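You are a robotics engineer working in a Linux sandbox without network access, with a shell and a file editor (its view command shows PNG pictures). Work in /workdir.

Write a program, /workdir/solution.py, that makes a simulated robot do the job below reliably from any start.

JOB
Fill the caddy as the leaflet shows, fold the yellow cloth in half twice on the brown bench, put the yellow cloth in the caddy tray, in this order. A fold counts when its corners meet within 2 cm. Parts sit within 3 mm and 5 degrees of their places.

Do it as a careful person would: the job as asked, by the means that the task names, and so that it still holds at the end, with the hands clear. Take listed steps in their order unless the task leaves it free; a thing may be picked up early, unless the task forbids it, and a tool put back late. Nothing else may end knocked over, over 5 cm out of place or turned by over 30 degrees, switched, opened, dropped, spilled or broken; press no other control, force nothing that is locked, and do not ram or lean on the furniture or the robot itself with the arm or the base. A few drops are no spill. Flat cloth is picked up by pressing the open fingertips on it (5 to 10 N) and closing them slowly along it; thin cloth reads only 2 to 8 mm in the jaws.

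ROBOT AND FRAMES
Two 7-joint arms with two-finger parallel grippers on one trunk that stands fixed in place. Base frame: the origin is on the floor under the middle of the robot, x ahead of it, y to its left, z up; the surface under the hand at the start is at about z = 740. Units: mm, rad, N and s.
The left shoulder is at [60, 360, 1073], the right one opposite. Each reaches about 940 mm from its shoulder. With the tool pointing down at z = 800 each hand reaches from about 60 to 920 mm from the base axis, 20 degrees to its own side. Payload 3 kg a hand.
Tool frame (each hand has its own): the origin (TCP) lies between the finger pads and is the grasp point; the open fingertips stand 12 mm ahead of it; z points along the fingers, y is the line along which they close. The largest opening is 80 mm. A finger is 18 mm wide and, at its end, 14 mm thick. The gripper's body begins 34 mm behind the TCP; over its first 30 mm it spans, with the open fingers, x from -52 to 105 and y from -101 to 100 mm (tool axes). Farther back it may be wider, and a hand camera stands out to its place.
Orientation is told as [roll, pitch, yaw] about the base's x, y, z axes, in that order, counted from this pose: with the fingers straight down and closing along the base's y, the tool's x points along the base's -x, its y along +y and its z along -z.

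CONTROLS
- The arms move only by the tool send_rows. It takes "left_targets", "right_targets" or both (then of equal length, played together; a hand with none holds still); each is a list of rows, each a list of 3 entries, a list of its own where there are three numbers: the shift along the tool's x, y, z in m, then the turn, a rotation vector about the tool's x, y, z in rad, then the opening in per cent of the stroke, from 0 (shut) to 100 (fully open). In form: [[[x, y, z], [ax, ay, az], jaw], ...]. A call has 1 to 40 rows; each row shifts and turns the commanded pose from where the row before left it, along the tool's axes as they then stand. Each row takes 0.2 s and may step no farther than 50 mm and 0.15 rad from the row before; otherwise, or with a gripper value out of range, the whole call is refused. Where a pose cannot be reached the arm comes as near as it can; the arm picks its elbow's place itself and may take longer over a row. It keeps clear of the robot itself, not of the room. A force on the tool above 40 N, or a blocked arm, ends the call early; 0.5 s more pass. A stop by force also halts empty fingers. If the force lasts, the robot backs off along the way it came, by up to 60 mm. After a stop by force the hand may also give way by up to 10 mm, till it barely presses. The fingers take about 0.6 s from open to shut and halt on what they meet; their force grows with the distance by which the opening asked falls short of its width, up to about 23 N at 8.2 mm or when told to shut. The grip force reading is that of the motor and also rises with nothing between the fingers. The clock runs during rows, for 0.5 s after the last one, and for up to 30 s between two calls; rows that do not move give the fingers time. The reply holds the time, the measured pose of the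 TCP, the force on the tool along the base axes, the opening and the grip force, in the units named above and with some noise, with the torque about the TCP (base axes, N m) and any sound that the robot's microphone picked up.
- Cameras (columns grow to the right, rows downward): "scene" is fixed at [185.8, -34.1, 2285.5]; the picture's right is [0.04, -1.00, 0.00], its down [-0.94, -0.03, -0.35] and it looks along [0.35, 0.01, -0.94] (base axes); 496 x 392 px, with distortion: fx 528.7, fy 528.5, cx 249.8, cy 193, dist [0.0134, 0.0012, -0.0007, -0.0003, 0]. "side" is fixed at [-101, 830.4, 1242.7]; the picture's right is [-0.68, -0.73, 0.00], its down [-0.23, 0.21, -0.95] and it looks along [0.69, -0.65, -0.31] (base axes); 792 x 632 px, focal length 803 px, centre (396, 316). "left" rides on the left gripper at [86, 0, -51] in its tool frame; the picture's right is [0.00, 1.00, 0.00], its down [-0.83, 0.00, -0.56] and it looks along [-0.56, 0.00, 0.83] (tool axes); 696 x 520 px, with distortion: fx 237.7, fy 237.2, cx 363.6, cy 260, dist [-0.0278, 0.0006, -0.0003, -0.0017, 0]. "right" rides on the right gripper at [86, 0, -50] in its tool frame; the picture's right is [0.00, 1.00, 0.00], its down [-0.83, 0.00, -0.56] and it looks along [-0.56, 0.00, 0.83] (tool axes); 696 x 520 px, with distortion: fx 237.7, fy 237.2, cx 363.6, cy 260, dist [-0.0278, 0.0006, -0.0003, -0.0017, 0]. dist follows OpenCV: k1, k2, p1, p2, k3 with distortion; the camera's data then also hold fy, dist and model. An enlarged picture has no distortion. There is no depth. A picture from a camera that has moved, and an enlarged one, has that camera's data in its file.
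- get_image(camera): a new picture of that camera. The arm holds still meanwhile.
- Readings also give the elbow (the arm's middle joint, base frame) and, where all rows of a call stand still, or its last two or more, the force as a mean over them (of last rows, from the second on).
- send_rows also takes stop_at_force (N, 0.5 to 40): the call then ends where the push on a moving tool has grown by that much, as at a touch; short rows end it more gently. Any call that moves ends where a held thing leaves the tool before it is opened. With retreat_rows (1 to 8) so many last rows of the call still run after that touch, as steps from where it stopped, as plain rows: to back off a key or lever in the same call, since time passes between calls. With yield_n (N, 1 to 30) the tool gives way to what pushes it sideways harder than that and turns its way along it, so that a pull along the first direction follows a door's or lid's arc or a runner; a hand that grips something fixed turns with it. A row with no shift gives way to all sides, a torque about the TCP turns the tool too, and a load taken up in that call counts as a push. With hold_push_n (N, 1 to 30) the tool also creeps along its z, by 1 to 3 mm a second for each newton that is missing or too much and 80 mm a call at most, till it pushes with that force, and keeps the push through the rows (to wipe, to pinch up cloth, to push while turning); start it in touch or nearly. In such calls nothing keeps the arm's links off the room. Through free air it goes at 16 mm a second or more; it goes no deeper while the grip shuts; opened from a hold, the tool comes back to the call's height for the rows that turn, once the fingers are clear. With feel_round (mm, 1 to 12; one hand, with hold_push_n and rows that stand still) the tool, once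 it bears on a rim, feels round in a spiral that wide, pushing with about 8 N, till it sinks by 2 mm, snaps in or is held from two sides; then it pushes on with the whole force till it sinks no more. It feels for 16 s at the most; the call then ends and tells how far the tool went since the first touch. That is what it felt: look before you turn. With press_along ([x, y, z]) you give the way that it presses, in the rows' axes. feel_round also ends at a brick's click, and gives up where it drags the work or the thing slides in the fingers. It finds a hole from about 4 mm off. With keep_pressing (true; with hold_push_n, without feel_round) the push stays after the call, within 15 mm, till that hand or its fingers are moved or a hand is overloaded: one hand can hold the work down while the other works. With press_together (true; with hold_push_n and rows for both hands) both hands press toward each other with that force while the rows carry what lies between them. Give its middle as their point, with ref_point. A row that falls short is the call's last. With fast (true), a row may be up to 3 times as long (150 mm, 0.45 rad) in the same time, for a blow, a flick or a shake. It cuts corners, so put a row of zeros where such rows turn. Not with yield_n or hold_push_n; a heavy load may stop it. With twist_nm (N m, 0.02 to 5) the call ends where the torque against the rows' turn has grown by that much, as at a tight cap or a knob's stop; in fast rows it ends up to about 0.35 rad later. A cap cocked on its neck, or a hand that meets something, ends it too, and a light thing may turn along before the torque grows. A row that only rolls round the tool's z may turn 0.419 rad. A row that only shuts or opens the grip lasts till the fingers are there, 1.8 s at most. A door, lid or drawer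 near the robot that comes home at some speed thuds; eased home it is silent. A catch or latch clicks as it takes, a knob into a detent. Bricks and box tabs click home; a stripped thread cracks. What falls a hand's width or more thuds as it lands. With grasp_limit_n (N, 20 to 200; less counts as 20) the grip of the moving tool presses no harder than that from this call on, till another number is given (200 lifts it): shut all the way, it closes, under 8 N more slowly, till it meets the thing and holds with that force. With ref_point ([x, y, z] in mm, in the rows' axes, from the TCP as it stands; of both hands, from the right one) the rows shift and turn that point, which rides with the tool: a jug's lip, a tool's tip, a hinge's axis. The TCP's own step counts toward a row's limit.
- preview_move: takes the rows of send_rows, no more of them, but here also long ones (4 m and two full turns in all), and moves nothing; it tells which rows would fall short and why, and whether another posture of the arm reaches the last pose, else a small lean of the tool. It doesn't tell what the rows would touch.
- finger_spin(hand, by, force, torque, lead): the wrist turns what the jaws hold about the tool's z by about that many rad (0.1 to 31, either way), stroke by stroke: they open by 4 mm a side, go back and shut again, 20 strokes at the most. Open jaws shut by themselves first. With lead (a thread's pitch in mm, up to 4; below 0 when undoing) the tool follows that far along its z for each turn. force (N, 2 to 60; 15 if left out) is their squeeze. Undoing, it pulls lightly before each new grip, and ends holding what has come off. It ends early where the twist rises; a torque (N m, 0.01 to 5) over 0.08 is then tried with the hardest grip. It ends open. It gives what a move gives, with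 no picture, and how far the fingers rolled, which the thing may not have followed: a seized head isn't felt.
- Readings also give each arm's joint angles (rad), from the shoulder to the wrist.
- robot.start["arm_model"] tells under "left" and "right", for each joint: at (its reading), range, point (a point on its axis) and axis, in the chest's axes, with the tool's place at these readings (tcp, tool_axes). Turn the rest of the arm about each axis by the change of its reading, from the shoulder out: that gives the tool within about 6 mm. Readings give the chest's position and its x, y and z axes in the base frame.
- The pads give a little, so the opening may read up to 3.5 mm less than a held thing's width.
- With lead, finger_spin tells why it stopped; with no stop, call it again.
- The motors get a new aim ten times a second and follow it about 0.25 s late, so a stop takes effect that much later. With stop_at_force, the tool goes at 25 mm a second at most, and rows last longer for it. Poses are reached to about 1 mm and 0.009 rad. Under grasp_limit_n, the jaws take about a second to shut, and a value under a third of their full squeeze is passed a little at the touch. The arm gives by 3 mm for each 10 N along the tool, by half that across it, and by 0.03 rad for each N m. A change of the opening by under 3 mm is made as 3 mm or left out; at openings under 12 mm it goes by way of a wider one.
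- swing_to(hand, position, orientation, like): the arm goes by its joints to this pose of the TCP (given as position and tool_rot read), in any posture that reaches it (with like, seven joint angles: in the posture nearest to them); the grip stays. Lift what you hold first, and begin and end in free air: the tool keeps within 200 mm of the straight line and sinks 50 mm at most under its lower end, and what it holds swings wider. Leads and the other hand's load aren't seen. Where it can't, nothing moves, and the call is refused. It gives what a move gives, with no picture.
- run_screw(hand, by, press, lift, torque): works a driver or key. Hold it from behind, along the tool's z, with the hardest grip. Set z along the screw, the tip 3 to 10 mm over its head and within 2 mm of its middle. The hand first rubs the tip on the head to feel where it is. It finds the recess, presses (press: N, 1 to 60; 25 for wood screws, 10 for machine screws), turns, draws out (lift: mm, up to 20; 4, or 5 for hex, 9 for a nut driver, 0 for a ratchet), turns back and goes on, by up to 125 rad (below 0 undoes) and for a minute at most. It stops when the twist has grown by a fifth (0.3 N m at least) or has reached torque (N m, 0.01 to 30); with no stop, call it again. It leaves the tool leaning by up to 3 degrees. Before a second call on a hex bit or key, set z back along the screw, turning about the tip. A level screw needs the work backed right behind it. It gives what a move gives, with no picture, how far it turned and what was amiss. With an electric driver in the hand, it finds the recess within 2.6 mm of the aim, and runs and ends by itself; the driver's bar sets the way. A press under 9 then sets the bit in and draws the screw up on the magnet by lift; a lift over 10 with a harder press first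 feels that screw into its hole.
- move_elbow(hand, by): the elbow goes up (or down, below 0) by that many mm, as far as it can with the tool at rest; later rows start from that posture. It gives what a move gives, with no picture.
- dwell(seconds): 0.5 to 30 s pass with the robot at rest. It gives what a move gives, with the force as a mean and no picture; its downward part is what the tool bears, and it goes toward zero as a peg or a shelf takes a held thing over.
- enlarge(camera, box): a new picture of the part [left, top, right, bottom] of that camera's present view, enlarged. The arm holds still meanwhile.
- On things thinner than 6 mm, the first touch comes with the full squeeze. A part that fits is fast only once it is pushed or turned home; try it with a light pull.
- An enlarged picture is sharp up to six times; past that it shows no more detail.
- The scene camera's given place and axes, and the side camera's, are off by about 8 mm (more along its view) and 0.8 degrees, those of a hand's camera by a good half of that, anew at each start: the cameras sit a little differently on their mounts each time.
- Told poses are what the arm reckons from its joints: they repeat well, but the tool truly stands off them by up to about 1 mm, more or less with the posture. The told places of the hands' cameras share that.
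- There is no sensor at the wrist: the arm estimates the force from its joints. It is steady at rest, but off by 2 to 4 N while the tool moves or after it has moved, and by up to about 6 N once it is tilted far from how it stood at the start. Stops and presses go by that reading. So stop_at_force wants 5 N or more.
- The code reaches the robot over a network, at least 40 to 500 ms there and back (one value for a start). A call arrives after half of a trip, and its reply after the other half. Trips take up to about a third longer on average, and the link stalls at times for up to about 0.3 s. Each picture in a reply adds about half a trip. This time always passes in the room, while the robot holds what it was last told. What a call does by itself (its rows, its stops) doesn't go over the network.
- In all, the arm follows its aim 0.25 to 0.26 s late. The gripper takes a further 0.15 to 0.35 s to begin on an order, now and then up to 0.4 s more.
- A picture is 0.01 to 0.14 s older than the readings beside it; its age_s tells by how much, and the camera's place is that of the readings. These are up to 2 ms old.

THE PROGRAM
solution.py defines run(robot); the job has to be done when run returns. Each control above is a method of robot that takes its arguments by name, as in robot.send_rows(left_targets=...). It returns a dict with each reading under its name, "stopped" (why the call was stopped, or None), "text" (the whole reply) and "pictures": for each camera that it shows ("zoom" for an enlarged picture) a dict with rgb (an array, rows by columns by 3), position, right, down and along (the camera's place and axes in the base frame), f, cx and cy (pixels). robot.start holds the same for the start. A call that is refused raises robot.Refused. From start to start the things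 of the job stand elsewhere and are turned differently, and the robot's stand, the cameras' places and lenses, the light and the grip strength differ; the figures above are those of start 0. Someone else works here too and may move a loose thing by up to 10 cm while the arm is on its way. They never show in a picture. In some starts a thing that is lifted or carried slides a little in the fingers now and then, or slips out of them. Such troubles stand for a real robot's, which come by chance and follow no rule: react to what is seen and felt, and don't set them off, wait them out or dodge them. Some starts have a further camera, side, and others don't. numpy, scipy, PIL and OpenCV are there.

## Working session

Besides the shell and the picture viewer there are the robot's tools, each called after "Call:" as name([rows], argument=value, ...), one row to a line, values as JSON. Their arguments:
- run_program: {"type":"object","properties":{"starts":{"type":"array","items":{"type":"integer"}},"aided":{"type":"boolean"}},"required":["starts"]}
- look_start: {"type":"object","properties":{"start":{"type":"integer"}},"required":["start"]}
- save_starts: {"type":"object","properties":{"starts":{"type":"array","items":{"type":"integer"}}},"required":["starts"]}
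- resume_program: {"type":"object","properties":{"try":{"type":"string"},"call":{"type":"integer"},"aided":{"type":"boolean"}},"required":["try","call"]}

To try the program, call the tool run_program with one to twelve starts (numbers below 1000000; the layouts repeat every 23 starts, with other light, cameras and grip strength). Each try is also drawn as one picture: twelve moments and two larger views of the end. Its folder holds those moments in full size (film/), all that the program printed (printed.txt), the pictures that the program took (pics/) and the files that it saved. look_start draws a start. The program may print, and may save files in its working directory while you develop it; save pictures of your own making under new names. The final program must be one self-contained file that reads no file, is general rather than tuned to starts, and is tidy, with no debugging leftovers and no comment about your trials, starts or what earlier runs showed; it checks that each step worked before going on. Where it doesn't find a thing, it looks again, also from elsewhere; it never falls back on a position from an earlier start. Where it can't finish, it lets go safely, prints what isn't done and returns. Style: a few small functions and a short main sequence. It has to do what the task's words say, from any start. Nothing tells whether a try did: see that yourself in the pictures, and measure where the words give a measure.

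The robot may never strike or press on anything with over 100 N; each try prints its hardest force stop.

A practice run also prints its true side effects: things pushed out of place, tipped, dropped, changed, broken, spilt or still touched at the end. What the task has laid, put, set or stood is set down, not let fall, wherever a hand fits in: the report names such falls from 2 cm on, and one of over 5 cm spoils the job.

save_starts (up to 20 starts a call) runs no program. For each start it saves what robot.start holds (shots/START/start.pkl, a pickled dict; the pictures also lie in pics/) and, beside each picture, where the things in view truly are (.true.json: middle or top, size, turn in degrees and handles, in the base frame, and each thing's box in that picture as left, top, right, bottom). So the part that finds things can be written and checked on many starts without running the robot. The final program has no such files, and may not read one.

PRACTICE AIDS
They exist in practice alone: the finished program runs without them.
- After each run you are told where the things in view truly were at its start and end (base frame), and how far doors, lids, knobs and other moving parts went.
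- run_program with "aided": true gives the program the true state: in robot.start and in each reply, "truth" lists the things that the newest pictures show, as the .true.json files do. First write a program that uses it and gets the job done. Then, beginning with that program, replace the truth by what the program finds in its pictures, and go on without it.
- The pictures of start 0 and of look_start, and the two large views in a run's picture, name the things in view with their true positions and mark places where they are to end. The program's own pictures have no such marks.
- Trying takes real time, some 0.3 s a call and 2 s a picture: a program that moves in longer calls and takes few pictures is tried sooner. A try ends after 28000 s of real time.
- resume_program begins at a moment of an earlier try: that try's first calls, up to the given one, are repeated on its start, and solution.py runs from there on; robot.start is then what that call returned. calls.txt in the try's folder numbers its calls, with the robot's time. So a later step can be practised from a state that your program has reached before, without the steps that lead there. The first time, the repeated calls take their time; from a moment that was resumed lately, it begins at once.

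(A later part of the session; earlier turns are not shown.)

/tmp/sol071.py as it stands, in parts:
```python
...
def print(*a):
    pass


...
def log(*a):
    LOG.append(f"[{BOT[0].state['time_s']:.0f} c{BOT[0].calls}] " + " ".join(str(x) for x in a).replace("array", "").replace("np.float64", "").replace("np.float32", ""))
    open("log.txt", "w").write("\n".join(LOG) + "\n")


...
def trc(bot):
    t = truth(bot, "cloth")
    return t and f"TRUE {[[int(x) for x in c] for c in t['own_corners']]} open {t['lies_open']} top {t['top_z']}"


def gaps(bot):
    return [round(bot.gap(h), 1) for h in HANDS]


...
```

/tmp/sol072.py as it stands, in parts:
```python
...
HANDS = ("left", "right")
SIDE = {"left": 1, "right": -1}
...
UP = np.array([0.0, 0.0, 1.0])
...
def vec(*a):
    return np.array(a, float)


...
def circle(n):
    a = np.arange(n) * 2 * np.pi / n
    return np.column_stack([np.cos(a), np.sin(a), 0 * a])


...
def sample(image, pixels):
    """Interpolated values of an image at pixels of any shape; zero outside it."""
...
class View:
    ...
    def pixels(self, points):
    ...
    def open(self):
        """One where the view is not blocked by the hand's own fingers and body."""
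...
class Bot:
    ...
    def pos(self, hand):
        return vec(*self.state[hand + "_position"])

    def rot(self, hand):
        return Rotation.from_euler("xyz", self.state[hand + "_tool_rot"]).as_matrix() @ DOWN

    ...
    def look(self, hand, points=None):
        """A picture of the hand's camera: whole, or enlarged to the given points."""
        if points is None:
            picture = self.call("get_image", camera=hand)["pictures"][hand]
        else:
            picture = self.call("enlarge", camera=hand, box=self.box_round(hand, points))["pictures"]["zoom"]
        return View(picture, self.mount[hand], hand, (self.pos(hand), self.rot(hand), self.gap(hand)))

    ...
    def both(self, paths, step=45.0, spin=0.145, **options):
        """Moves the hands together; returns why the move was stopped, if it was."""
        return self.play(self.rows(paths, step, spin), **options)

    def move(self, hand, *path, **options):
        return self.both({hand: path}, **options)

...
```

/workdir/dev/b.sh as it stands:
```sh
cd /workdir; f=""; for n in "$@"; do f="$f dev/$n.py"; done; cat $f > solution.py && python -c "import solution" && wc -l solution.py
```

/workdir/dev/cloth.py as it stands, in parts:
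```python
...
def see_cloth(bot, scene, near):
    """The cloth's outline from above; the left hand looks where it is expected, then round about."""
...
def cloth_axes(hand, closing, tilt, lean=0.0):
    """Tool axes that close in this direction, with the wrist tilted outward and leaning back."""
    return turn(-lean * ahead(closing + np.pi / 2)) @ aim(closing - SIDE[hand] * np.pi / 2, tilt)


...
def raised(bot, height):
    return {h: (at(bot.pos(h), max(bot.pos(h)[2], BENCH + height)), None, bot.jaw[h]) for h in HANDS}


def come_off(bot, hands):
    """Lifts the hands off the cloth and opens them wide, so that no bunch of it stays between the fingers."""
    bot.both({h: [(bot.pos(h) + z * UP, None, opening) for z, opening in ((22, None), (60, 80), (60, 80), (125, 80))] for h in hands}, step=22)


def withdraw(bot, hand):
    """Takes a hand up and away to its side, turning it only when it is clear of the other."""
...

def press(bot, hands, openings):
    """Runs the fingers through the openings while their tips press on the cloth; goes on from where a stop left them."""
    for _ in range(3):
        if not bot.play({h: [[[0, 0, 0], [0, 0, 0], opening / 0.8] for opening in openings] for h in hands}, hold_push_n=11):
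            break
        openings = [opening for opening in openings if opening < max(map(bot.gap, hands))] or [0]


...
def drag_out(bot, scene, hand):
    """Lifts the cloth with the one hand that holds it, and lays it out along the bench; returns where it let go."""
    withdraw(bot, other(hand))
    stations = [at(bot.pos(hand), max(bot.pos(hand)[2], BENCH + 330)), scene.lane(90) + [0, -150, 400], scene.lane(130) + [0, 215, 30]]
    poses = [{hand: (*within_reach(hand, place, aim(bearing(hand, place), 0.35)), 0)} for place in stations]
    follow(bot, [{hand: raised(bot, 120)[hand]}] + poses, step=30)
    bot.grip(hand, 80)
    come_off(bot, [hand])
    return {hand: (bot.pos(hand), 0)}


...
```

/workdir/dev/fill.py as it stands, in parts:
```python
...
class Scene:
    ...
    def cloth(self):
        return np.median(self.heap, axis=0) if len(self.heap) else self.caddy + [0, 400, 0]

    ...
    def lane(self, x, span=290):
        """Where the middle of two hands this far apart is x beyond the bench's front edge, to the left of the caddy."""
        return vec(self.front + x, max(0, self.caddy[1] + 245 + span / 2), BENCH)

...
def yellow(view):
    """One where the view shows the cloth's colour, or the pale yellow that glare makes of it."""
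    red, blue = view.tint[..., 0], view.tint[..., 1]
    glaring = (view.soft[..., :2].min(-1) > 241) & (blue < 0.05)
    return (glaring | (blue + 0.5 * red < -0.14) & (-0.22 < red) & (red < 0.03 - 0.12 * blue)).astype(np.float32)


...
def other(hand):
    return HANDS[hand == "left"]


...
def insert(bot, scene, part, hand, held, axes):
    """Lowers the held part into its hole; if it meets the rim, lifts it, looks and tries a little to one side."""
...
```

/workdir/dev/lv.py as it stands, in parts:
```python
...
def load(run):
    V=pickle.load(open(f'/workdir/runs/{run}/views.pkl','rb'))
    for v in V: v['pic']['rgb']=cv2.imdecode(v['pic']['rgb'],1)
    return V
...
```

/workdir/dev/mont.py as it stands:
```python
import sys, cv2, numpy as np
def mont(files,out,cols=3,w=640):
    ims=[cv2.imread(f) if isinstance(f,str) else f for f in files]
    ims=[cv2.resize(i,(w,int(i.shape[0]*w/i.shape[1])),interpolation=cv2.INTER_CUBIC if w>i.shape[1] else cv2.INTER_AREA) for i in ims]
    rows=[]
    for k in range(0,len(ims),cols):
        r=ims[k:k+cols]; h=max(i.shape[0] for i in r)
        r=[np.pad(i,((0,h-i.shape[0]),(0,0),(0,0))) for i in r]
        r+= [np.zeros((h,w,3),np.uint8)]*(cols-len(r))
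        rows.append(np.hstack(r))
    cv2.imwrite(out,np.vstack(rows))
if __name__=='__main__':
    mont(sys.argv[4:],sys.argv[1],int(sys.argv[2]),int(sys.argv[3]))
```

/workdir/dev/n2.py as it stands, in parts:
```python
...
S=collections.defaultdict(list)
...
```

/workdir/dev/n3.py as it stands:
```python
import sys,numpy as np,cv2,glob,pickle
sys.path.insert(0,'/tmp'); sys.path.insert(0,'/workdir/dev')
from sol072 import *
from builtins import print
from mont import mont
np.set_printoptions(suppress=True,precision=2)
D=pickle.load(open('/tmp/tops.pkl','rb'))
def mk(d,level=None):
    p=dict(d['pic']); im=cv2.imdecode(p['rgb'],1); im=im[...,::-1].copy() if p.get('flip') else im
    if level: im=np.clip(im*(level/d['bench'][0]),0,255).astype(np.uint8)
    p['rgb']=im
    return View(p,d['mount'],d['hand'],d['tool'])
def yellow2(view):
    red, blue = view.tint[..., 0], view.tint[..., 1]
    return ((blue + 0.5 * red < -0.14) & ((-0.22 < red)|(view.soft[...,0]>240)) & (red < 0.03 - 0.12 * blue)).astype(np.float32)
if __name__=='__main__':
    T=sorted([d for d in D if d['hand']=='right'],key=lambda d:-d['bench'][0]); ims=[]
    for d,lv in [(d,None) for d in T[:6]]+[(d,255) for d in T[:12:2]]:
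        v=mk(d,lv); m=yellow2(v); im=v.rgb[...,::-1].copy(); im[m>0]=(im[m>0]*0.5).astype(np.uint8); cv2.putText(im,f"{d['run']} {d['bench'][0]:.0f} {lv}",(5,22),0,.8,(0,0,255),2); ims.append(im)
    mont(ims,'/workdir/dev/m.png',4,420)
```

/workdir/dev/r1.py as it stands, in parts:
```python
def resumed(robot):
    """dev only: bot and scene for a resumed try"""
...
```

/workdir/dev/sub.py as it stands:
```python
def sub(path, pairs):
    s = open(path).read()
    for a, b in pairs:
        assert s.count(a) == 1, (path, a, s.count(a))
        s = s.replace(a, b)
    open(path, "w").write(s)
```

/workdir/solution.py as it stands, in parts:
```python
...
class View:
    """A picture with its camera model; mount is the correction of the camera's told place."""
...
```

View /workdir/dev/m.png

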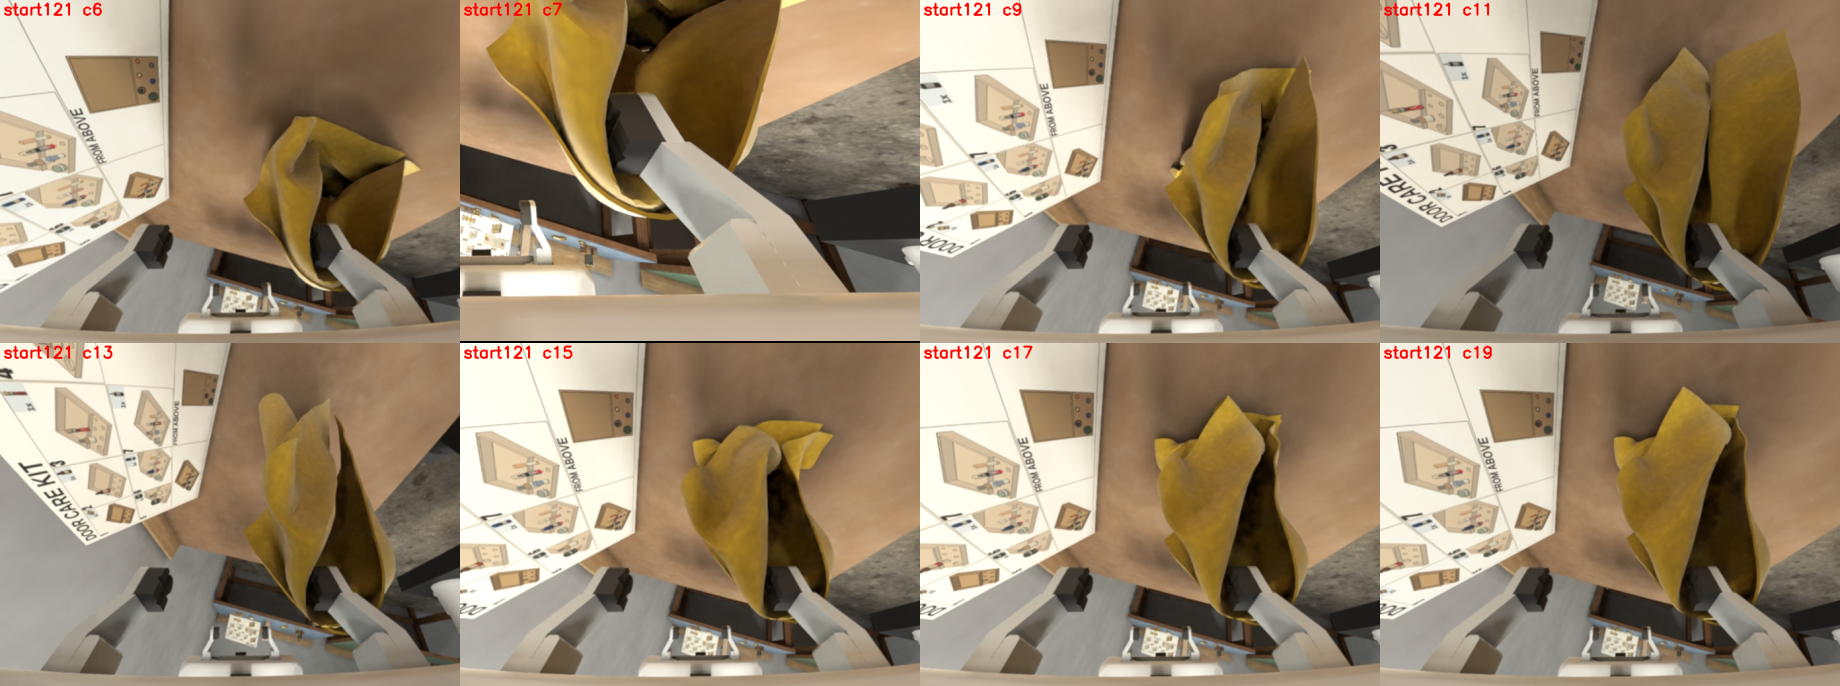

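```bash
cd /workdir; ls; ls runs 2>/dev/null | tail -5; cat dev/lg.sh dev/lv.py; grep -n "def yellow" -A14 dev/*.py | head -0; grep -n "def yellow" -A14 dev/items.py dev/fill.py; grep -n "def unwind" -A22 dev/items.py dev/fill.py;  grep -n "def parked" -A6 dev/items.py dev/fill.py; grep -n "def let_go" -A22 dev/items.py dev/fill.py
```

```text
dev
pics
runs
shots
solution.py
start0
072_start124
072_start125
072_start126
073_start121
074_start121
# sh dev/lg.sh RUN from to [width]
awk -v a=$2 -v b=$3 '{match($0,/ c[0-9]+\]/); c=substr($0,RSTART+2,RLENGTH-3)+0; if(c>=a&&c<=b)print}' /workdir/runs/$1/log.txt | grep -v "\] near\|^ " | sed -e 's/^\[[0-9]* //' -e 's/  */ /g' -e 's/, / /g' -e 's/ open [0-9].*//' | cut -c1-${4:-200}
import pickle,sys,cv2,numpy as np
sys.path.insert(0,'/workdir/dev')
from mont import mont
def load(run):
    V=pickle.load(open(f'/workdir/runs/{run}/views.pkl','rb'))
    for v in V: v['pic']['rgb']=cv2.imdecode(v['pic']['rgb'],1)
    return V
if __name__=='__main__':
    ims=[]
    for a in sys.argv[3:]:
        run,cs=a.split(':'); V={v['call']:v for v in load(run)}
        for c in (cs.split(',') if cs!='all' else V):
            im=V[int(c)]['pic']['rgb'][...,::-1].copy(); cv2.putText(im,f"{run.split('_')[1]} c{c}",(5,22),0,.8,(0,0,255),2); ims.append(im)
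    mont(ims,'/workdir/dev/m.png',int(sys.argv[1]),int(sys.argv[2]))
dev/fill.py:66:def yellow(view):
dev/fill.py-67-    """One where the view shows the cloth's colour, or the pale yellow that glare makes of it."""
dev/fill.py-68-    red, blue = view.tint[..., 0], view.tint[..., 1]
dev/fill.py-69-    glaring = (view.soft[..., :2].min(-1) > 241) & (blue < 0.05)
dev/fill.py-70-    return (glaring | (blue + 0.5 * red < -0.14) & (-0.22 < red) & (red < 0.03 - 0.12 * blue)).astype(np.float32)
dev/fill.py-71-
dev/fill.py-72-
dev/fill.py-73-def find_clutter(views):
dev/fill.py-74-    """Points on the heaped cloth and on the leaning leaflet."""
dev/fill.py-75-    ground = grid(np.arange(530, 1100, 12), np.arange(-900, 900, 12)) + BENCH * UP
dev/fill.py-76-    heap, leaflet = [np.zeros((0, 3))], [np.zeros((0, 3))]
dev/fill.py-77-    for view in views:
dev/fill.py-78-        cloth = cv2.erode(yellow(view), np.ones((3, 3)))
dev/fill.py-79-        near = ground[norm((ground - view.eye)[:, :2]) < 420]
dev/fill.py-80-        heap += [near[sample(cloth, view.pixels(near + 25 * UP)) > 0.5] + h * UP for h in (20, 50)]
dev/fill.py:117:def unwind(bot, hands=HANDS):
dev/fill.py-118-    """Brings arms that have wound themselves toward their joints' limits back to their plain posture."""
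dev/fill.py-119-    for hand in hands:
dev/fill.py-120-        if np.abs(bot.state[hand + "_joint angles"])[[2, 4]].max() > 1.1:
dev/fill.py-121-            log("UNWIND", hand, vec(*bot.state[hand + "_joint angles"]))
dev/fill.py-122-            if norm(bot.pos(hand) - parked(hand)[0]) > 80:
dev/fill.py-123-                bot.move(hand, parked(hand))
dev/fill.py-124-            bot.swing(hand, *parked(hand)[:2], PLAIN_POSTURE)
dev/fill.py-125-            log("UNWOUND", hand, vec(*bot.state[hand + "_joint angles"]))
dev/fill.py-126-
dev/fill.py-127-
dev/fill.py-128-def look_from(bot, hand, pose):
dev/fill.py-129-    go(bot, hand, pose, pose, within=np.inf)
dev/fill.py-130-    return bot.look(hand)
dev/fill.py-131-
dev/fill.py-132-
dev/fill.py-133-def look_with_both(bot, poses):
dev/fill.py-134-    bot.both({h: [poses[h], poses[h]] for h in HANDS})
dev/fill.py-135-    return [bot.look(h) for h in HANDS]
dev/fill.py-136-
dev/fill.py-137-
dev/fill.py-138-def overviews(bot):
dev/fill.py-139-    """Pairs of views that together cover the bench."""
dev/fill.py:92:def parked(hand):
dev/fill.py-93-    return vec(470, 540 * SIDE[hand], 1060), aim(), 80
dev/fill.py-94-
dev/fill.py-95-
dev/fill.py-96-def viewpoint(hand, target, yaw, height, back=0.0):
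dev/fill.py-97-    """A reachable pose from which the hand's camera has the target in the open part of its picture."""
dev/fill.py-98-    return *within_reach(hand, at(target, height) - back * ahead(yaw), aim(yaw)), 80
dev/fill.py:583:def let_go(bot):
dev/fill.py-584-    """Sets down whatever the hands still hold, opens them and lifts them clear."""
dev/fill.py-585-    for hand in HANDS:
dev/fill.py-586-        if bot.jaw[hand] == 0 and bot.gap(hand) > 8:
dev/fill.py-587-            bot.move(hand, (at(bot.pos(hand), BENCH + 16), None, None), step=4, stop_at_force=5)
dev/fill.py-588-        bot.grip(hand, min(80, bot.gap(hand) + 20))
dev/fill.py-589-        rise(bot, hand)
dev/fill.py-590-
dev/fill.py-591-
dev/fill.py-592-def put_in(bot, scene, part):
dev/fill.py-593-    """Gets a part into its hole; after any trouble, everything is looked at anew."""
dev/fill.py-594-    searches = 0
dev/fill.py-595-    for _ in range(14):
dev/fill.py-596-        try:
dev/fill.py-597-            if scene.doubtful or part not in scene.poses:
dev/fill.py-598-                take_stock(bot, scene)
dev/fill.py-599-                searches = 0 if part in scene.poses else searches + 1
dev/fill.py-600-            if part in scene.poses:
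dev/fill.py-601-                carry(bot, scene, *next_carry(bot, scene, part))
dev/fill.py-602-        except Trouble as trouble:
dev/fill.py-603-            log("TROUBLE", trouble, bot.gap("left"), bot.gap("right"), tr(bot, part))
dev/fill.py-604-            print("Trying again:", trouble)
dev/fill.py-605-            let_go(bot)
```

```bash
cd /workdir; cat > dev/c21.py <<'E'


def run(robot):
    bot, scene = resumed(robot)
    def shots(tag, pics=True):
        bot.look("right")
        log(tag, gaps(bot), bot.pos("right"), trc(bot))
    bot.both({h: [(None, None, 26)] for h in HANDS})
    bot.both({h: [(bot.pos(h) + [40, 0, -3], None, 26)] for h in HANDS}, step=14)
    come_off(bot, HANDS)
    withdraw(bot, "left")
    shots("off")
    p = bot.pos("right") + 80 * UP
    for tag, tilt, lean, closing in (("untilt", 0, 0, 0), ("back", -0.4, 0, 0), ("lean+", 0, 0.5, 0), ("lean-", 0, -0.5, 0), ("yaw", 0, 0, -0.8), ("yaw", 0, 0, -1.57), ("tilt", 0.6, 0, -1.57)):
        bot.move("right", (p, cloth_axes("right", closing, tilt, lean), None), (p, None, None))
        shots(tag)
E
sh dev/b.sh core items fill cloth r1 m2 c21 dbg
```

```text
2024 solution.py
```

Call:
resume_program(try="072_start121", call=190, aided=true)

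```text
start 121: the program ran to its end; ended at 303 s after 21 calls; force stops 0; side effects: none; picture: runs/075_start121/film.png
truly, at the start (base frame, mm): door oil bottle middle [808.0, 163.0, 790.0], turned -175.0 degrees; round wax brush middle [721.0, 268.0, 800.0], turned -99.0 degrees; touch-up pen middle [743.0, 44.0, 796.0], turned -94.0 degrees; small wax tin middle [600.0, 220.0, 761.0], turned 156.0 degrees; filler stick middle [685.0, 214.0, 779.0], turned -136.0 degrees; lock graphite puffer middle [667.0, 14.0, 788.0], turned -152.0 degrees; yellow cloth middle [734.0, -77.0, 762.0], its own corners [[687.0, -63.0, 741.0], [690.0, -175.0, 757.0], [680.0, -64.0, 783.0], [820.0, 46.0, 741.0]], 21% lying open; brown bench top [871.0, -150.0, 740.0], turned -90.0 degrees; caddy tray top [790.0, -470.0, 748.0], turned -90.0 degrees; plywood caddy middle [730.0, -470.0, 762.0], turned -90.0 degrees
truly, at the end (base frame, mm): door oil bottle middle [654.0, -431.0, 798.0], turned 128.0 degrees; round wax brush middle [655.0, -510.0, 808.0], turned 119.0 degrees; touch-up pen middle [654.0, -574.0, 804.0], turned -74.0 degrees; small wax tin middle [596.0, -386.0, 769.0], turned 117.0 degrees; filler stick middle [592.0, -475.0, 787.0], turned 180.0 degrees; lock graphite puffer middle [591.0, -556.0, 796.0], turned -154.0 degrees; yellow cloth middle [794.0, -95.0, 765.0], its own corners [[736.0, -212.0, 741.0], [822.0, -30.0, 758.0], [759.0, -203.0, 741.0], [847.0, -2.0, 765.0]], 23% lying open; brown bench top [871.0, -150.0, 740.0], turned -90.0 degrees; caddy tray top [790.0, -470.0, 748.0], turned -90.0 degrees; leaflet middle [1048.0, -98.0, 873.0], turned -111.0 degrees; plywood caddy middle [730.0, -470.0, 762.0], turned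 -90.0 degrees
```

```bash
cd /workdir; cat runs/075_start121/log.txt | cut -c1-220; python dev/lv.py 4 460 075_start121:all
```

```text
[290 c7] off [79.9, 79.8] [ 801.8 -131.3  890.2] TRUE [[643, -103, 741], [811, -92, 835], [615, -87, 741], [812, 109, 741]] open 0.32 top 894.0
[291 c9] untilt [79.9, 79.8] [ 802.  -130.8  969.7] TRUE [[737, -193, 741], [772, -68, 910], [762, -178, 775], [842, 2, 765]] open 0.18 top 979.0
[293 c11] back [79.9, 79.8] [ 801.4 -132.7  970.8] TRUE [[737, -194, 741], [776, -70, 906], [762, -180, 773], [844, -5, 762]] open 0.17 top 976.0
[295 c13] lean+ [79.9, 79.8] [ 801.4 -131.   970.1] TRUE [[736, -194, 741], [797, -73, 893], [757, -174, 751], [849, -10, 749]] open 0.19 top 959.0
[297 c15] lean- [79.9, 79.8] [ 799.6 -131.3  970.2] TRUE [[752, -198, 741], [766, -67, 915], [773, -173, 781], [827, 13, 777]] open 0.17 top 986.0
[299 c17] yaw [79.9, 79.8] [ 801.9 -131.6  969.3] TRUE [[736, -212, 741], [823, -30, 758], [759, -203, 741], [847, -2, 765]] open 0.23 top 824.0
[301 c19] yaw [79.9, 79.8] [ 801.5 -131.2  969.9] TRUE [[736, -212, 741], [822, -30, 758], [759, -203, 741], [847, -2, 765]] open 0.23 top 824.0
[303 c21] tilt [79.9, 79.8] [ 801.9 -130.9  970.1] TRUE [[736, -212, 741], [822, -30, 758], [759, -203, 741], [847, -2, 765]] open 0.23 top 824.0
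[303 c21] real 56
```

View /workdir/dev/m.png

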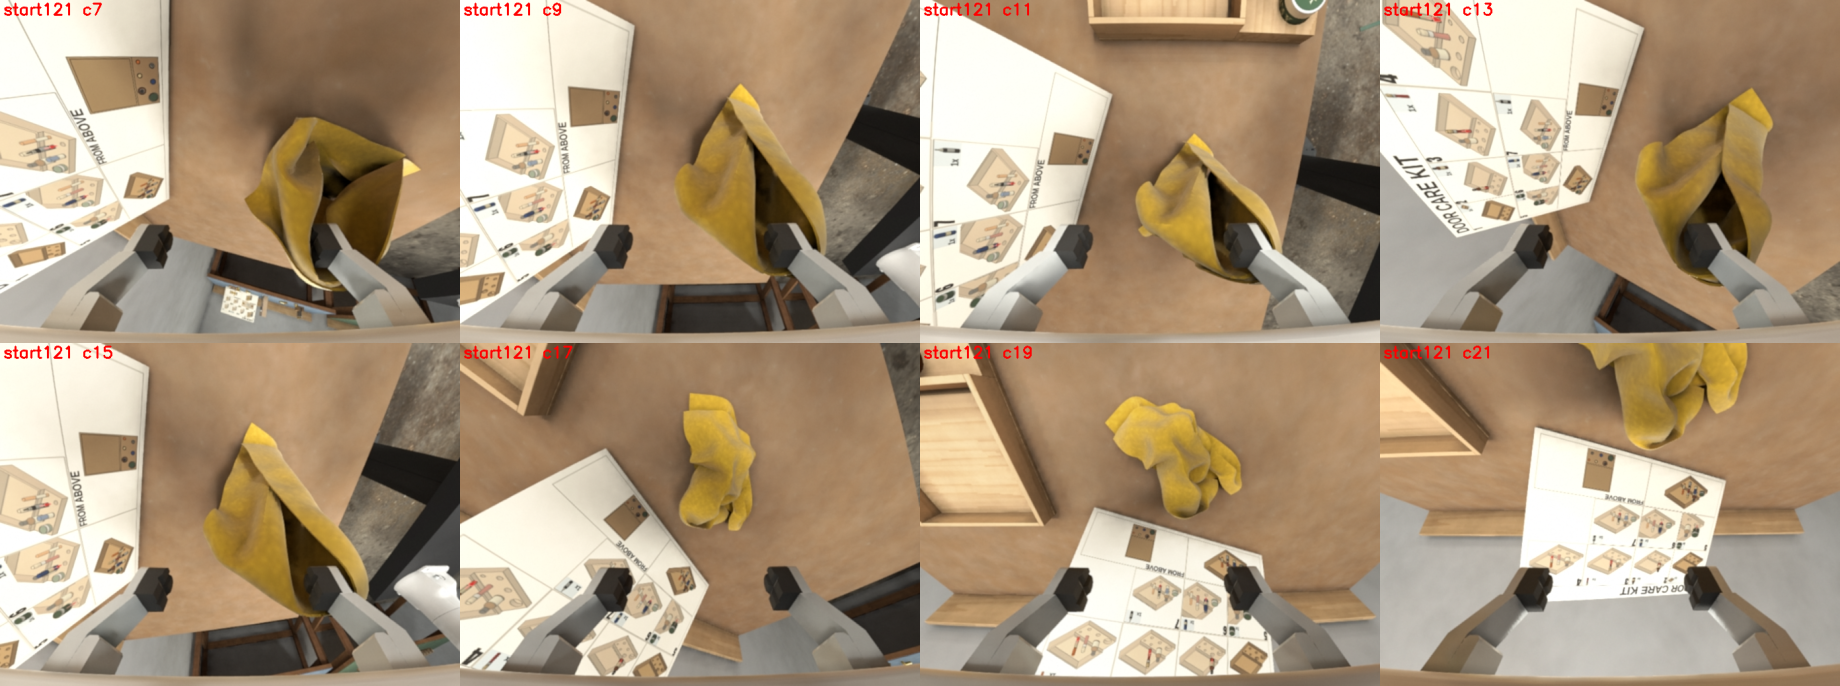

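```bash
cd /workdir; grep -n "def lane" -A8 dev/fill.py dev/items.py; cp dev/cloth.py dev/cloth_075.py; cat > /tmp/p.py <<'E'
import sys; sys.path.insert(0,'/workdir/dev')
from sub import sub
sub('/workdir/dev/cloth.py', [
('''def come_off(bot, hands):
    """Lifts the hands off the cloth and opens them wide, so that no bunch of it stays between the fingers."""
    bot.both({h: [(bot.pos(h) + z * UP, None, opening) for z, opening in ((22, None), (60, 80), (60, 80), (125, 80))] for h in hands}, step=22)


''', ''),
('''def press(bot, hands, openings):''', '''def snagged(bot, hand):
    """Whether cloth hangs round one of the open fingers."""
    view = bot.look(hand)
    rings = vec((0, -45, 0), (0, 45, 0))[:, None] + 24 * circle(24)[:, :2] @ vec((0.5, 0, 0.86), (0, 1, 0))
    covered = sample(yellow(view), view.pixels(bot.pos(hand) + rings @ bot.rot(hand).T)).mean(1)
    log("snag", hand, covered)
    return covered.max() > 0.4


def come_off(bot, scene, hands):
    """Lifts the hands off the cloth and opens them wide; a hand that has snagged it twists about over the bench till it is free."""
    bot.both({h: [(bot.pos(h) + z * UP, None, opening) for z, opening in ((22, None), (60, 80), (60, 80), (125, 80))] for h in hands}, step=22)
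    for hand in hands:
        for height in (190, 230, 270, 310):
            if not snagged(bot, hand):
                break
            withdraw(bot, other(hand))
            twists = [cloth_axes(hand, SIDE[hand] * closing, 0, lean) for closing, lean in ((0, -0.4), (0.8, 0), (1.9, 0.4), (1.5, 0), (1.5, 0))]
            bot.move(hand, raised(bot, height)[hand], *[(scene.lane(180) + height * UP, axes, None) for axes in twists])
            log("twisted", trc(bot))


def press(bot, hands, openings):'''),
('        come_off(bot, hands)\n', '        come_off(bot, scene, hands)\n'),
('    come_off(bot, HANDS)\n', '    come_off(bot, scene, HANDS)\n'),
('    come_off(bot, [hand])\n', '    come_off(bot, scene, [hand])\n'),
])
E
python /tmp/p.py; cat > dev/c21.py <<'E'


def run(robot):
    bot, scene = resumed(robot)
    bot.both({h: [(None, None, 26)] for h in HANDS})
    bot.both({h: [(bot.pos(h) + [40, 0, -3], None, 26)] for h in HANDS}, step=14)
    come_off(bot, scene, HANDS)
    see_cloth(bot, scene, scene.lane(160))
E
sh dev/b.sh core items fill cloth r1 m2 c21 dbg
```

```text
dev/fill.py:32:    def lane(self, x, span=290):
dev/fill.py-33-        """Where the middle of two hands this far apart is x beyond the bench's front edge, to the left of the caddy."""
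dev/fill.py-34-        return vec(self.front + x, max(0, self.caddy[1] + 245 + span / 2), BENCH)
dev/fill.py-35-
dev/fill.py-36-    def hole(self, part):
dev/fill.py-37-        return self.caddy + self.caddy_axes @ part.hole
dev/fill.py-38-
dev/fill.py-39-    def seat(self, part):
dev/fill.py-40-        return at(self.hole(part), SEAT)
2033 solution.py
```

Call:
resume_program(try="072_start121", call=190, aided=true)

```text
start 121: the program ran to its end; ended at 311 s after 26 calls; force stops 0; side effects: ck cloth on the floor; picture: runs/076_start121/film.png
truly, at the start (base frame, mm): door oil bottle middle [808.0, 163.0, 790.0], turned -175.0 degrees; round wax brush middle [721.0, 268.0, 800.0], turned -99.0 degrees; touch-up pen middle [743.0, 44.0, 796.0], turned -94.0 degrees; small wax tin middle [600.0, 220.0, 761.0], turned 156.0 degrees; filler stick middle [685.0, 214.0, 779.0], turned -136.0 degrees; lock graphite puffer middle [667.0, 14.0, 788.0], turned -152.0 degrees; yellow cloth middle [734.0, -77.0, 762.0], its own corners [[687.0, -63.0, 741.0], [690.0, -175.0, 757.0], [680.0, -64.0, 783.0], [820.0, 46.0, 741.0]], 21% lying open; brown bench top [871.0, -150.0, 740.0], turned -90.0 degrees; caddy tray top [790.0, -470.0, 748.0], turned -90.0 degrees; plywood caddy middle [730.0, -470.0, 762.0], turned -90.0 degrees
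truly, at the end (base frame, mm): door oil bottle middle [654.0, -431.0, 798.0], turned 128.0 degrees; round wax brush middle [655.0, -510.0, 808.0], turned 119.0 degrees; touch-up pen middle [654.0, -574.0, 804.0], turned -74.0 degrees; small wax tin middle [596.0, -386.0, 769.0], turned 117.0 degrees; filler stick middle [592.0, -475.0, 787.0], turned 180.0 degrees; lock graphite puffer middle [591.0, -556.0, 796.0], turned -154.0 degrees; yellow cloth middle [489.0, -380.0, 11.0], its own corners [[436.0, -553.0, 12.0], [602.0, -416.0, 1.0], [556.0, -233.0, 1.0], [339.0, -400.0, 9.0]], 39% lying open; brown bench top [871.0, -150.0, 740.0], turned -90.0 degrees; caddy tray top [790.0, -470.0, 748.0], turned -90.0 degrees; plywood caddy middle [730.0, -470.0, 762.0], turned -90.0 degrees
was not found")
<run_path>.Trouble: the cloth was not found
```

```bash
cd /workdir; cat runs/076_start121/log.txt | cut -c1-220; python dev/lv.py 4 460 076_start121:all
```

```text
[286 c6] snag left [0.58 0.  ]
[293 c8] twisted TRUE [[436, -553, 12], [602, -416, 1], [556, -233, 1], [339, -400, 9]] open 0.39 top 40.0
[293 c9] snag left [0.   0.08]
[293 c10] snag right [0. 0.]
[311 c26] Traceback (most recent call last):
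  File "solution.py", line 2028, in run
    _run(robot)
    ~~~~^^^^^^^
  File "solution.py", line 1951, in run
    see_cloth(bot, scene, scene.lane(160))
    ~~~~~~~~~^^^^^^^^^^^^^^^^^^^^^^^^^^^^^
  File "solution.py", line 1414, in see_cloth
    raise Trouble("the cloth was not found")
<run_path>.Trouble: the cloth was not found

[311 c26] real 74
```

View /workdir/dev/m.png

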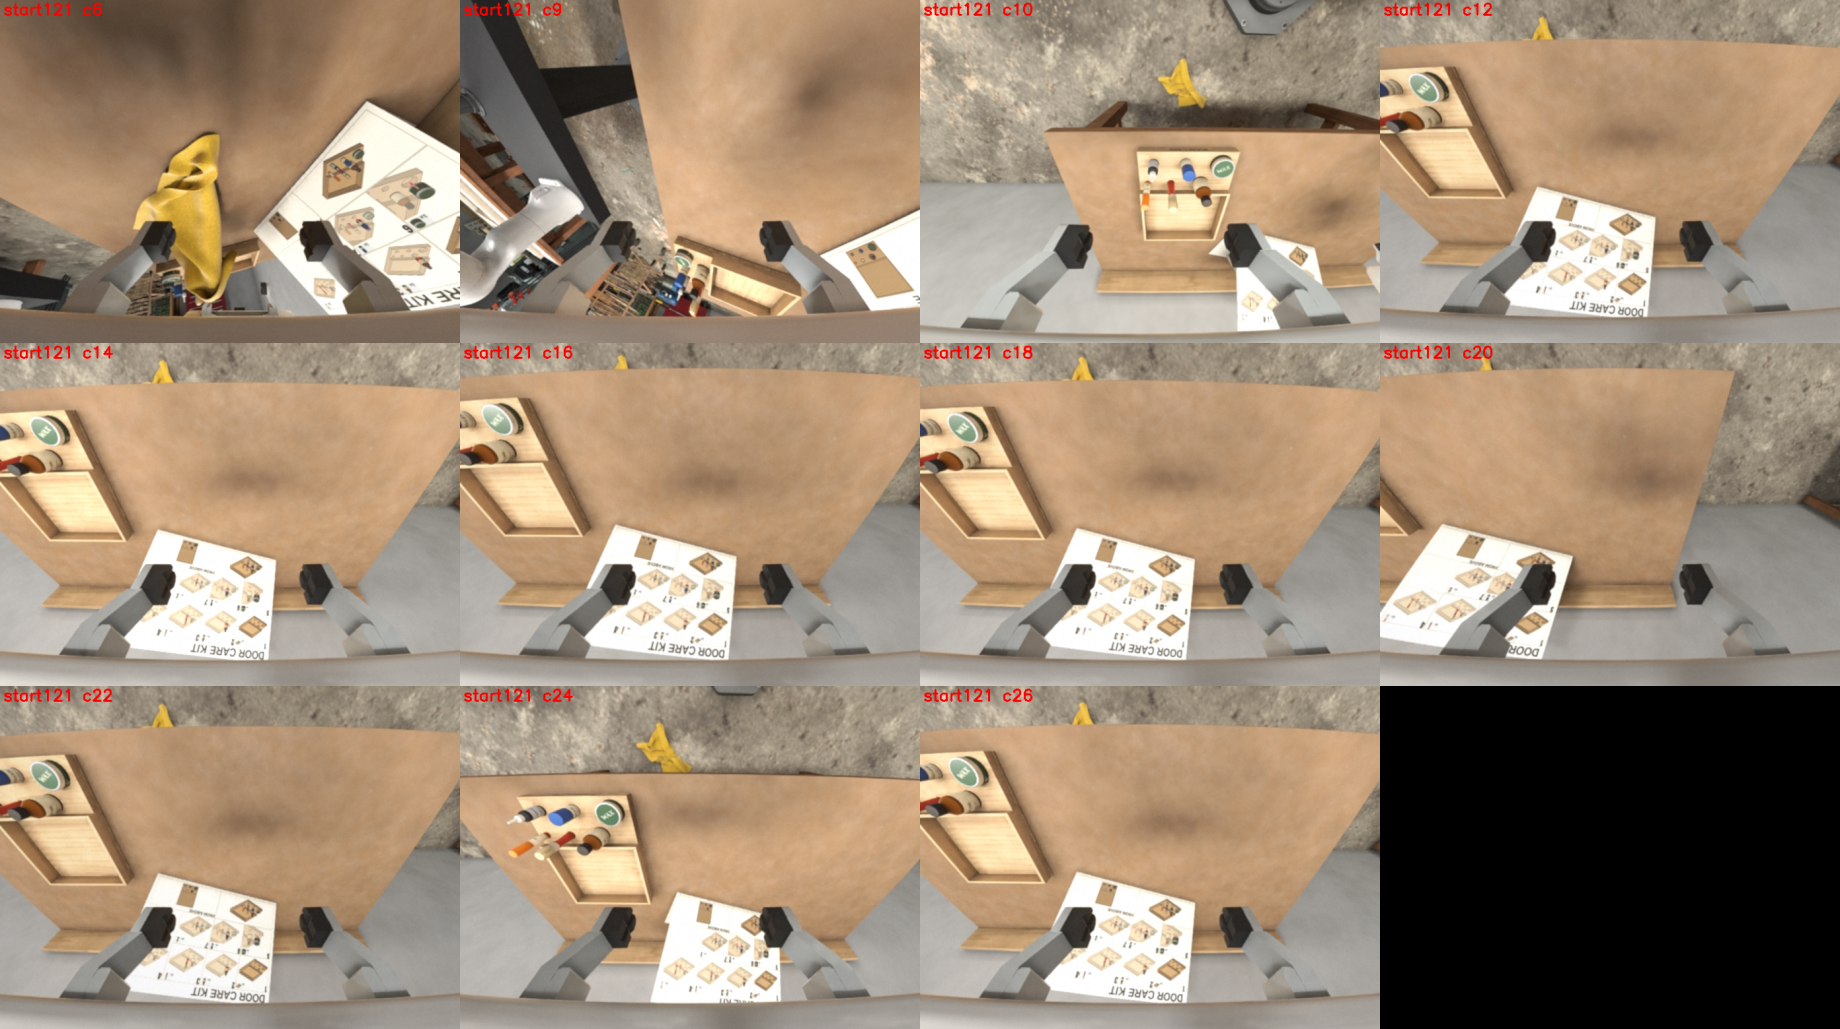

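```bash
cd /workdir; cat > /tmp/p.py <<'E'
import sys; sys.path.insert(0,'/workdir/dev')
from sub import sub
s=open('/workdir/dev/cloth.py').read()
a=s.index('    for hand in hands:\n        for height in (190'); b=s.index('def press(')
s=s[:a]+'''    for height in (190, 230, 270, 310):
        if not any(snagged(bot, h) for h in hands):
            break
        bot.both({h: [(scene.lane(180, 340) + [0, 170 * SIDE[h], height], cloth_axes(h, SIDE[h] * closing, 0, lean), None)
                      for closing, lean in ((0, -0.4), (0.8, 0), (1.7, 0.3), (1.5, 0), (1.5, 0))] for h in hands}, step=30)
        log("twisted", trc(bot))


'''+s[b:]
s=s.replace("a hand that has snagged it twists about over the bench till it is free","if one has snagged it, they twist about over the bench till it is free")
open('/workdir/dev/cloth.py','w').write(s)
E
python /tmp/p.py; sh dev/b.sh core items fill cloth r1 m2 c21 dbg
```

```text
2031 solution.py
```

Call:
resume_program(try="072_start121", call=190, aided=true)

```text
start 121: the program ran to its end; ended at 300 s after 13 calls; force stops 0; side effects: none; picture: runs/077_start121/film.png
truly, at the start (base frame, mm): door oil bottle middle [808.0, 163.0, 790.0], turned -175.0 degrees; round wax brush middle [721.0, 268.0, 800.0], turned -99.0 degrees; touch-up pen middle [743.0, 44.0, 796.0], turned -94.0 degrees; small wax tin middle [600.0, 220.0, 761.0], turned 156.0 degrees; filler stick middle [685.0, 214.0, 779.0], turned -136.0 degrees; lock graphite puffer middle [667.0, 14.0, 788.0], turned -152.0 degrees; yellow cloth middle [734.0, -77.0, 762.0], its own corners [[687.0, -63.0, 741.0], [690.0, -175.0, 757.0], [680.0, -64.0, 783.0], [820.0, 46.0, 741.0]], 21% lying open; brown bench top [871.0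, -150.0, 740.0], turned -90.0 degrees; caddy tray top [790.0, -470.0, 748.0], turned -90.0 degrees; plywood caddy middle [730.0, -470.0, 762.0], turned -90.0 degrees
truly, at the end (base frame, mm): door oil bottle middle [654.0, -431.0, 798.0], turned 128.0 degrees; round wax brush middle [655.0, -510.0, 808.0], turned 119.0 degrees; touch-up pen middle [654.0, -574.0, 804.0], turned -74.0 degrees; small wax tin middle [596.0, -386.0, 769.0], turned 117.0 degrees; filler stick middle [592.0, -475.0, 787.0], turned 180.0 degrees; lock graphite puffer middle [591.0, -556.0, 796.0], turned -154.0 degrees; yellow cloth middle [714.0, -129.0, 757.0], its own corners [[577.0, -144.0, 741.0], [790.0, -146.0, 741.0], [617.0, -179.0, 743.0], [822.0, -85.0, 746.0]], 27% lying open; brown bench top [871.0, -150.0, 740.0], turned -90.0 degrees; caddy tray top [790.0, -470.0, 748.0], turned -90.0 degrees; plywood caddy middle [730.0, -470.0, 762.0], turned -90.0 degrees
```

```bash
cd /workdir; cat runs/077_start121/log.txt | cut -c1-220; python dev/lv.py 4 460 077_start121:all
```

```text
[286 c6] snag left [0.58 0.  ]
[293 c7] twisted TRUE [[577, -144, 741], [790, -146, 741], [617, -179, 743], [822, -85, 746]] open 0.27 top 804.0
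[293 c8] snag left [0. 0.]
[293 c9] snag right [0. 0.]
[299 c13] SEEN 0.29 True TRUE [[577, -144, 741], [790, -146, 741], [617, -179, 743], [822, -85, 746]] open 0.27 top 804.0
[299 c13] real 39
```

View /workdir/dev/m.png

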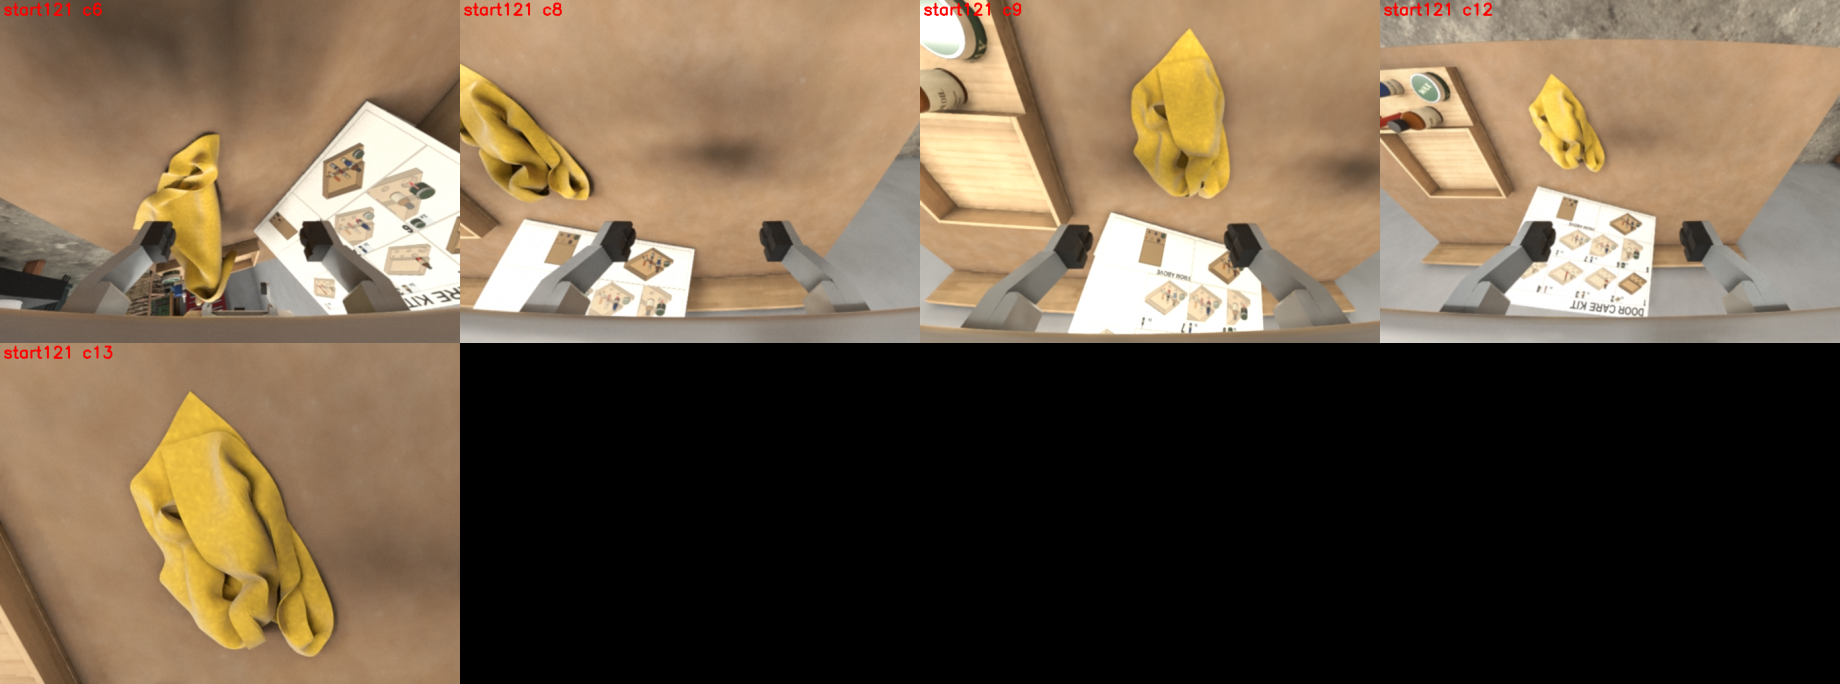

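```bash
cd /workdir; cat > /tmp/s.py <<'E'
import sys; sys.path.insert(0,'/workdir'); sys.path.insert(0,'/workdir/dev')
import solution as S, numpy as np
from lv import load
for run in ('074_start121','075_start121'):
    for v in load(run):
        if 'dist' not in v['pic']: continue
        view=S.View(v['pic'],v['mount'],v['hand'],v['tool'])
        rings = S.vec((0, -45, 0), (0, 45, 0))[:, None] + 24 * S.circle(24)[:, :2] @ S.vec((0.5, 0, 0.86), (0, 1, 0))
        print(run,v['call'],S.sample(S.yellow(view), view.pixels(v['tool'][0] + rings @ v['tool'][1].T)).mean(1))
E
python /tmp/s.py; cat dev/n2.py dev/n4.py; python dev/n4.py 072
```

```text
074_start121 6 [0.   0.33]
074_start121 9 [0.   0.42]
074_start121 11 [0.   0.42]
074_start121 13 [0.   0.45]
074_start121 15 [0.   0.39]
074_start121 17 [0.   0.46]
074_start121 19 [0.   0.41]
075_start121 7 [0.   0.33]
075_start121 9 [0.   0.54]
075_start121 11 [0.  0.5]
075_start121 13 [0.   0.38]
075_start121 15 [0.   0.46]
075_start121 17 [0. 0.]
075_start121 19 [0. 0.]
075_start121 21 [0. 0.]
import sys,numpy as np,cv2,glob,pickle,json,os
sys.path.insert(0,'/tmp'); sys.path.insert(0,'/workdir/dev')
from sol072 import *
from builtins import print
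np.set_printoptions(suppress=True,precision=2)
def bench(v):
    px = v.pixels(grid(np.arange(540, 1000, 8), np.arange(-320, 320, 8) + np.clip(v.eye[1], -200, 200)) + BENCH * UP)
    rgb = sample(v.soft, px[v.shows(px)]) + 1
    warm = (rgb[:, 0] > 1.1 * rgb[:, 2]) & (rgb[:, 0] < 2 * rgb[:, 2])
    return np.median(rgb[warm], 0) if warm.sum() > 20 else None
D=[]
for r in sorted(glob.glob('runs/06[3-9]_*')+glob.glob('runs/07[0-9]_*')):
    if os.path.exists(r+'/views.pkl'):
        for v in pickle.load(open(r+'/views.pkl','rb')):
            p=v['pic']
            if p['f']>260 and (abs(p['position'][2]-1131)<25 and v['hand']=='left' or v['hand']=='right' and abs(p['position'][2]-1051)<40 and p['along'][0]<-0.5 and p['position'][0]>800):
                D.append(dict(run=r[5:],c=v['call'],pic=p,hand=v['hand'],mount=v['mount'],tool=v['tool'],truth=v['truth']))
    else:
        for f in sorted(glob.glob(r+'/pics/*_zoom.json')):
            p=json.load(open(f))
            for k in ('position','right','down','along'): p[k]=np.array(p[k])
            top=abs(p['position'][2]-1131)<25; tray=abs(p['position'][2]-1051)<40 and p['along'][0]<-0.5 and p['position'][0]>800
            if top or tray:
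                p['rgb']=np.frombuffer(open(f[:-4]+'png','rb').read(),np.uint8); p['flip']=True
                D.append(dict(run=r[5:],c=int(os.path.basename(f).split('_')[0]),pic=p,hand='left' if top else 'right',mount=np.zeros(6),tool=None,truth=None))
def mk(d,gain=1):
    p=dict(d['pic']); im=cv2.imdecode(p['rgb'],1); p['rgb']=im[...,::-1].copy() if p.get('flip') else im
    return View(p,d['mount'],d['hand'],d['tool'])
import collections
S=collections.defaultdict(list)
for d in D:
    d['bench']=bench(mk(d)); 
    if d['bench'] is not None: S[d['run'],d['hand']].append(d['bench'])
pickle.dump(D,open('/tmp/tops.pkl','wb'))
for h in HANDS:
    L=sorted(((np.max(v,0)[0],np.min(v,0)[0],k[0],len(v),np.median(v,0)) for k,v in S.items() if k[1]==h),reverse=True)
    print(h,len(L),sum(x[3] for x in L))
    for x in L[:7]+L[-3:]: print('  ',x)
    m=np.array([x[4] for x in L]); print('R/G',np.percentile(m[:,0]/m[:,1],[0,50,100]),'B/G',np.percentile(m[:,2]/m[:,1],[0,50,100]))
import sys; sys.path.insert(0,'/workdir/dev')
from n3 import *
T=[d for d in D if d['hand']=='right' and d['run'][:3] in sys.argv[1:]]; ims=[]
for d in T:
    v=mk(d); im=v.rgb[...,::-1].copy(); cv2.putText(im,f"{d['run']}",(5,22),0,.8,(0,0,255),2); ims.append(im)
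mont(ims,'/workdir/dev/m.png',4,440)
```

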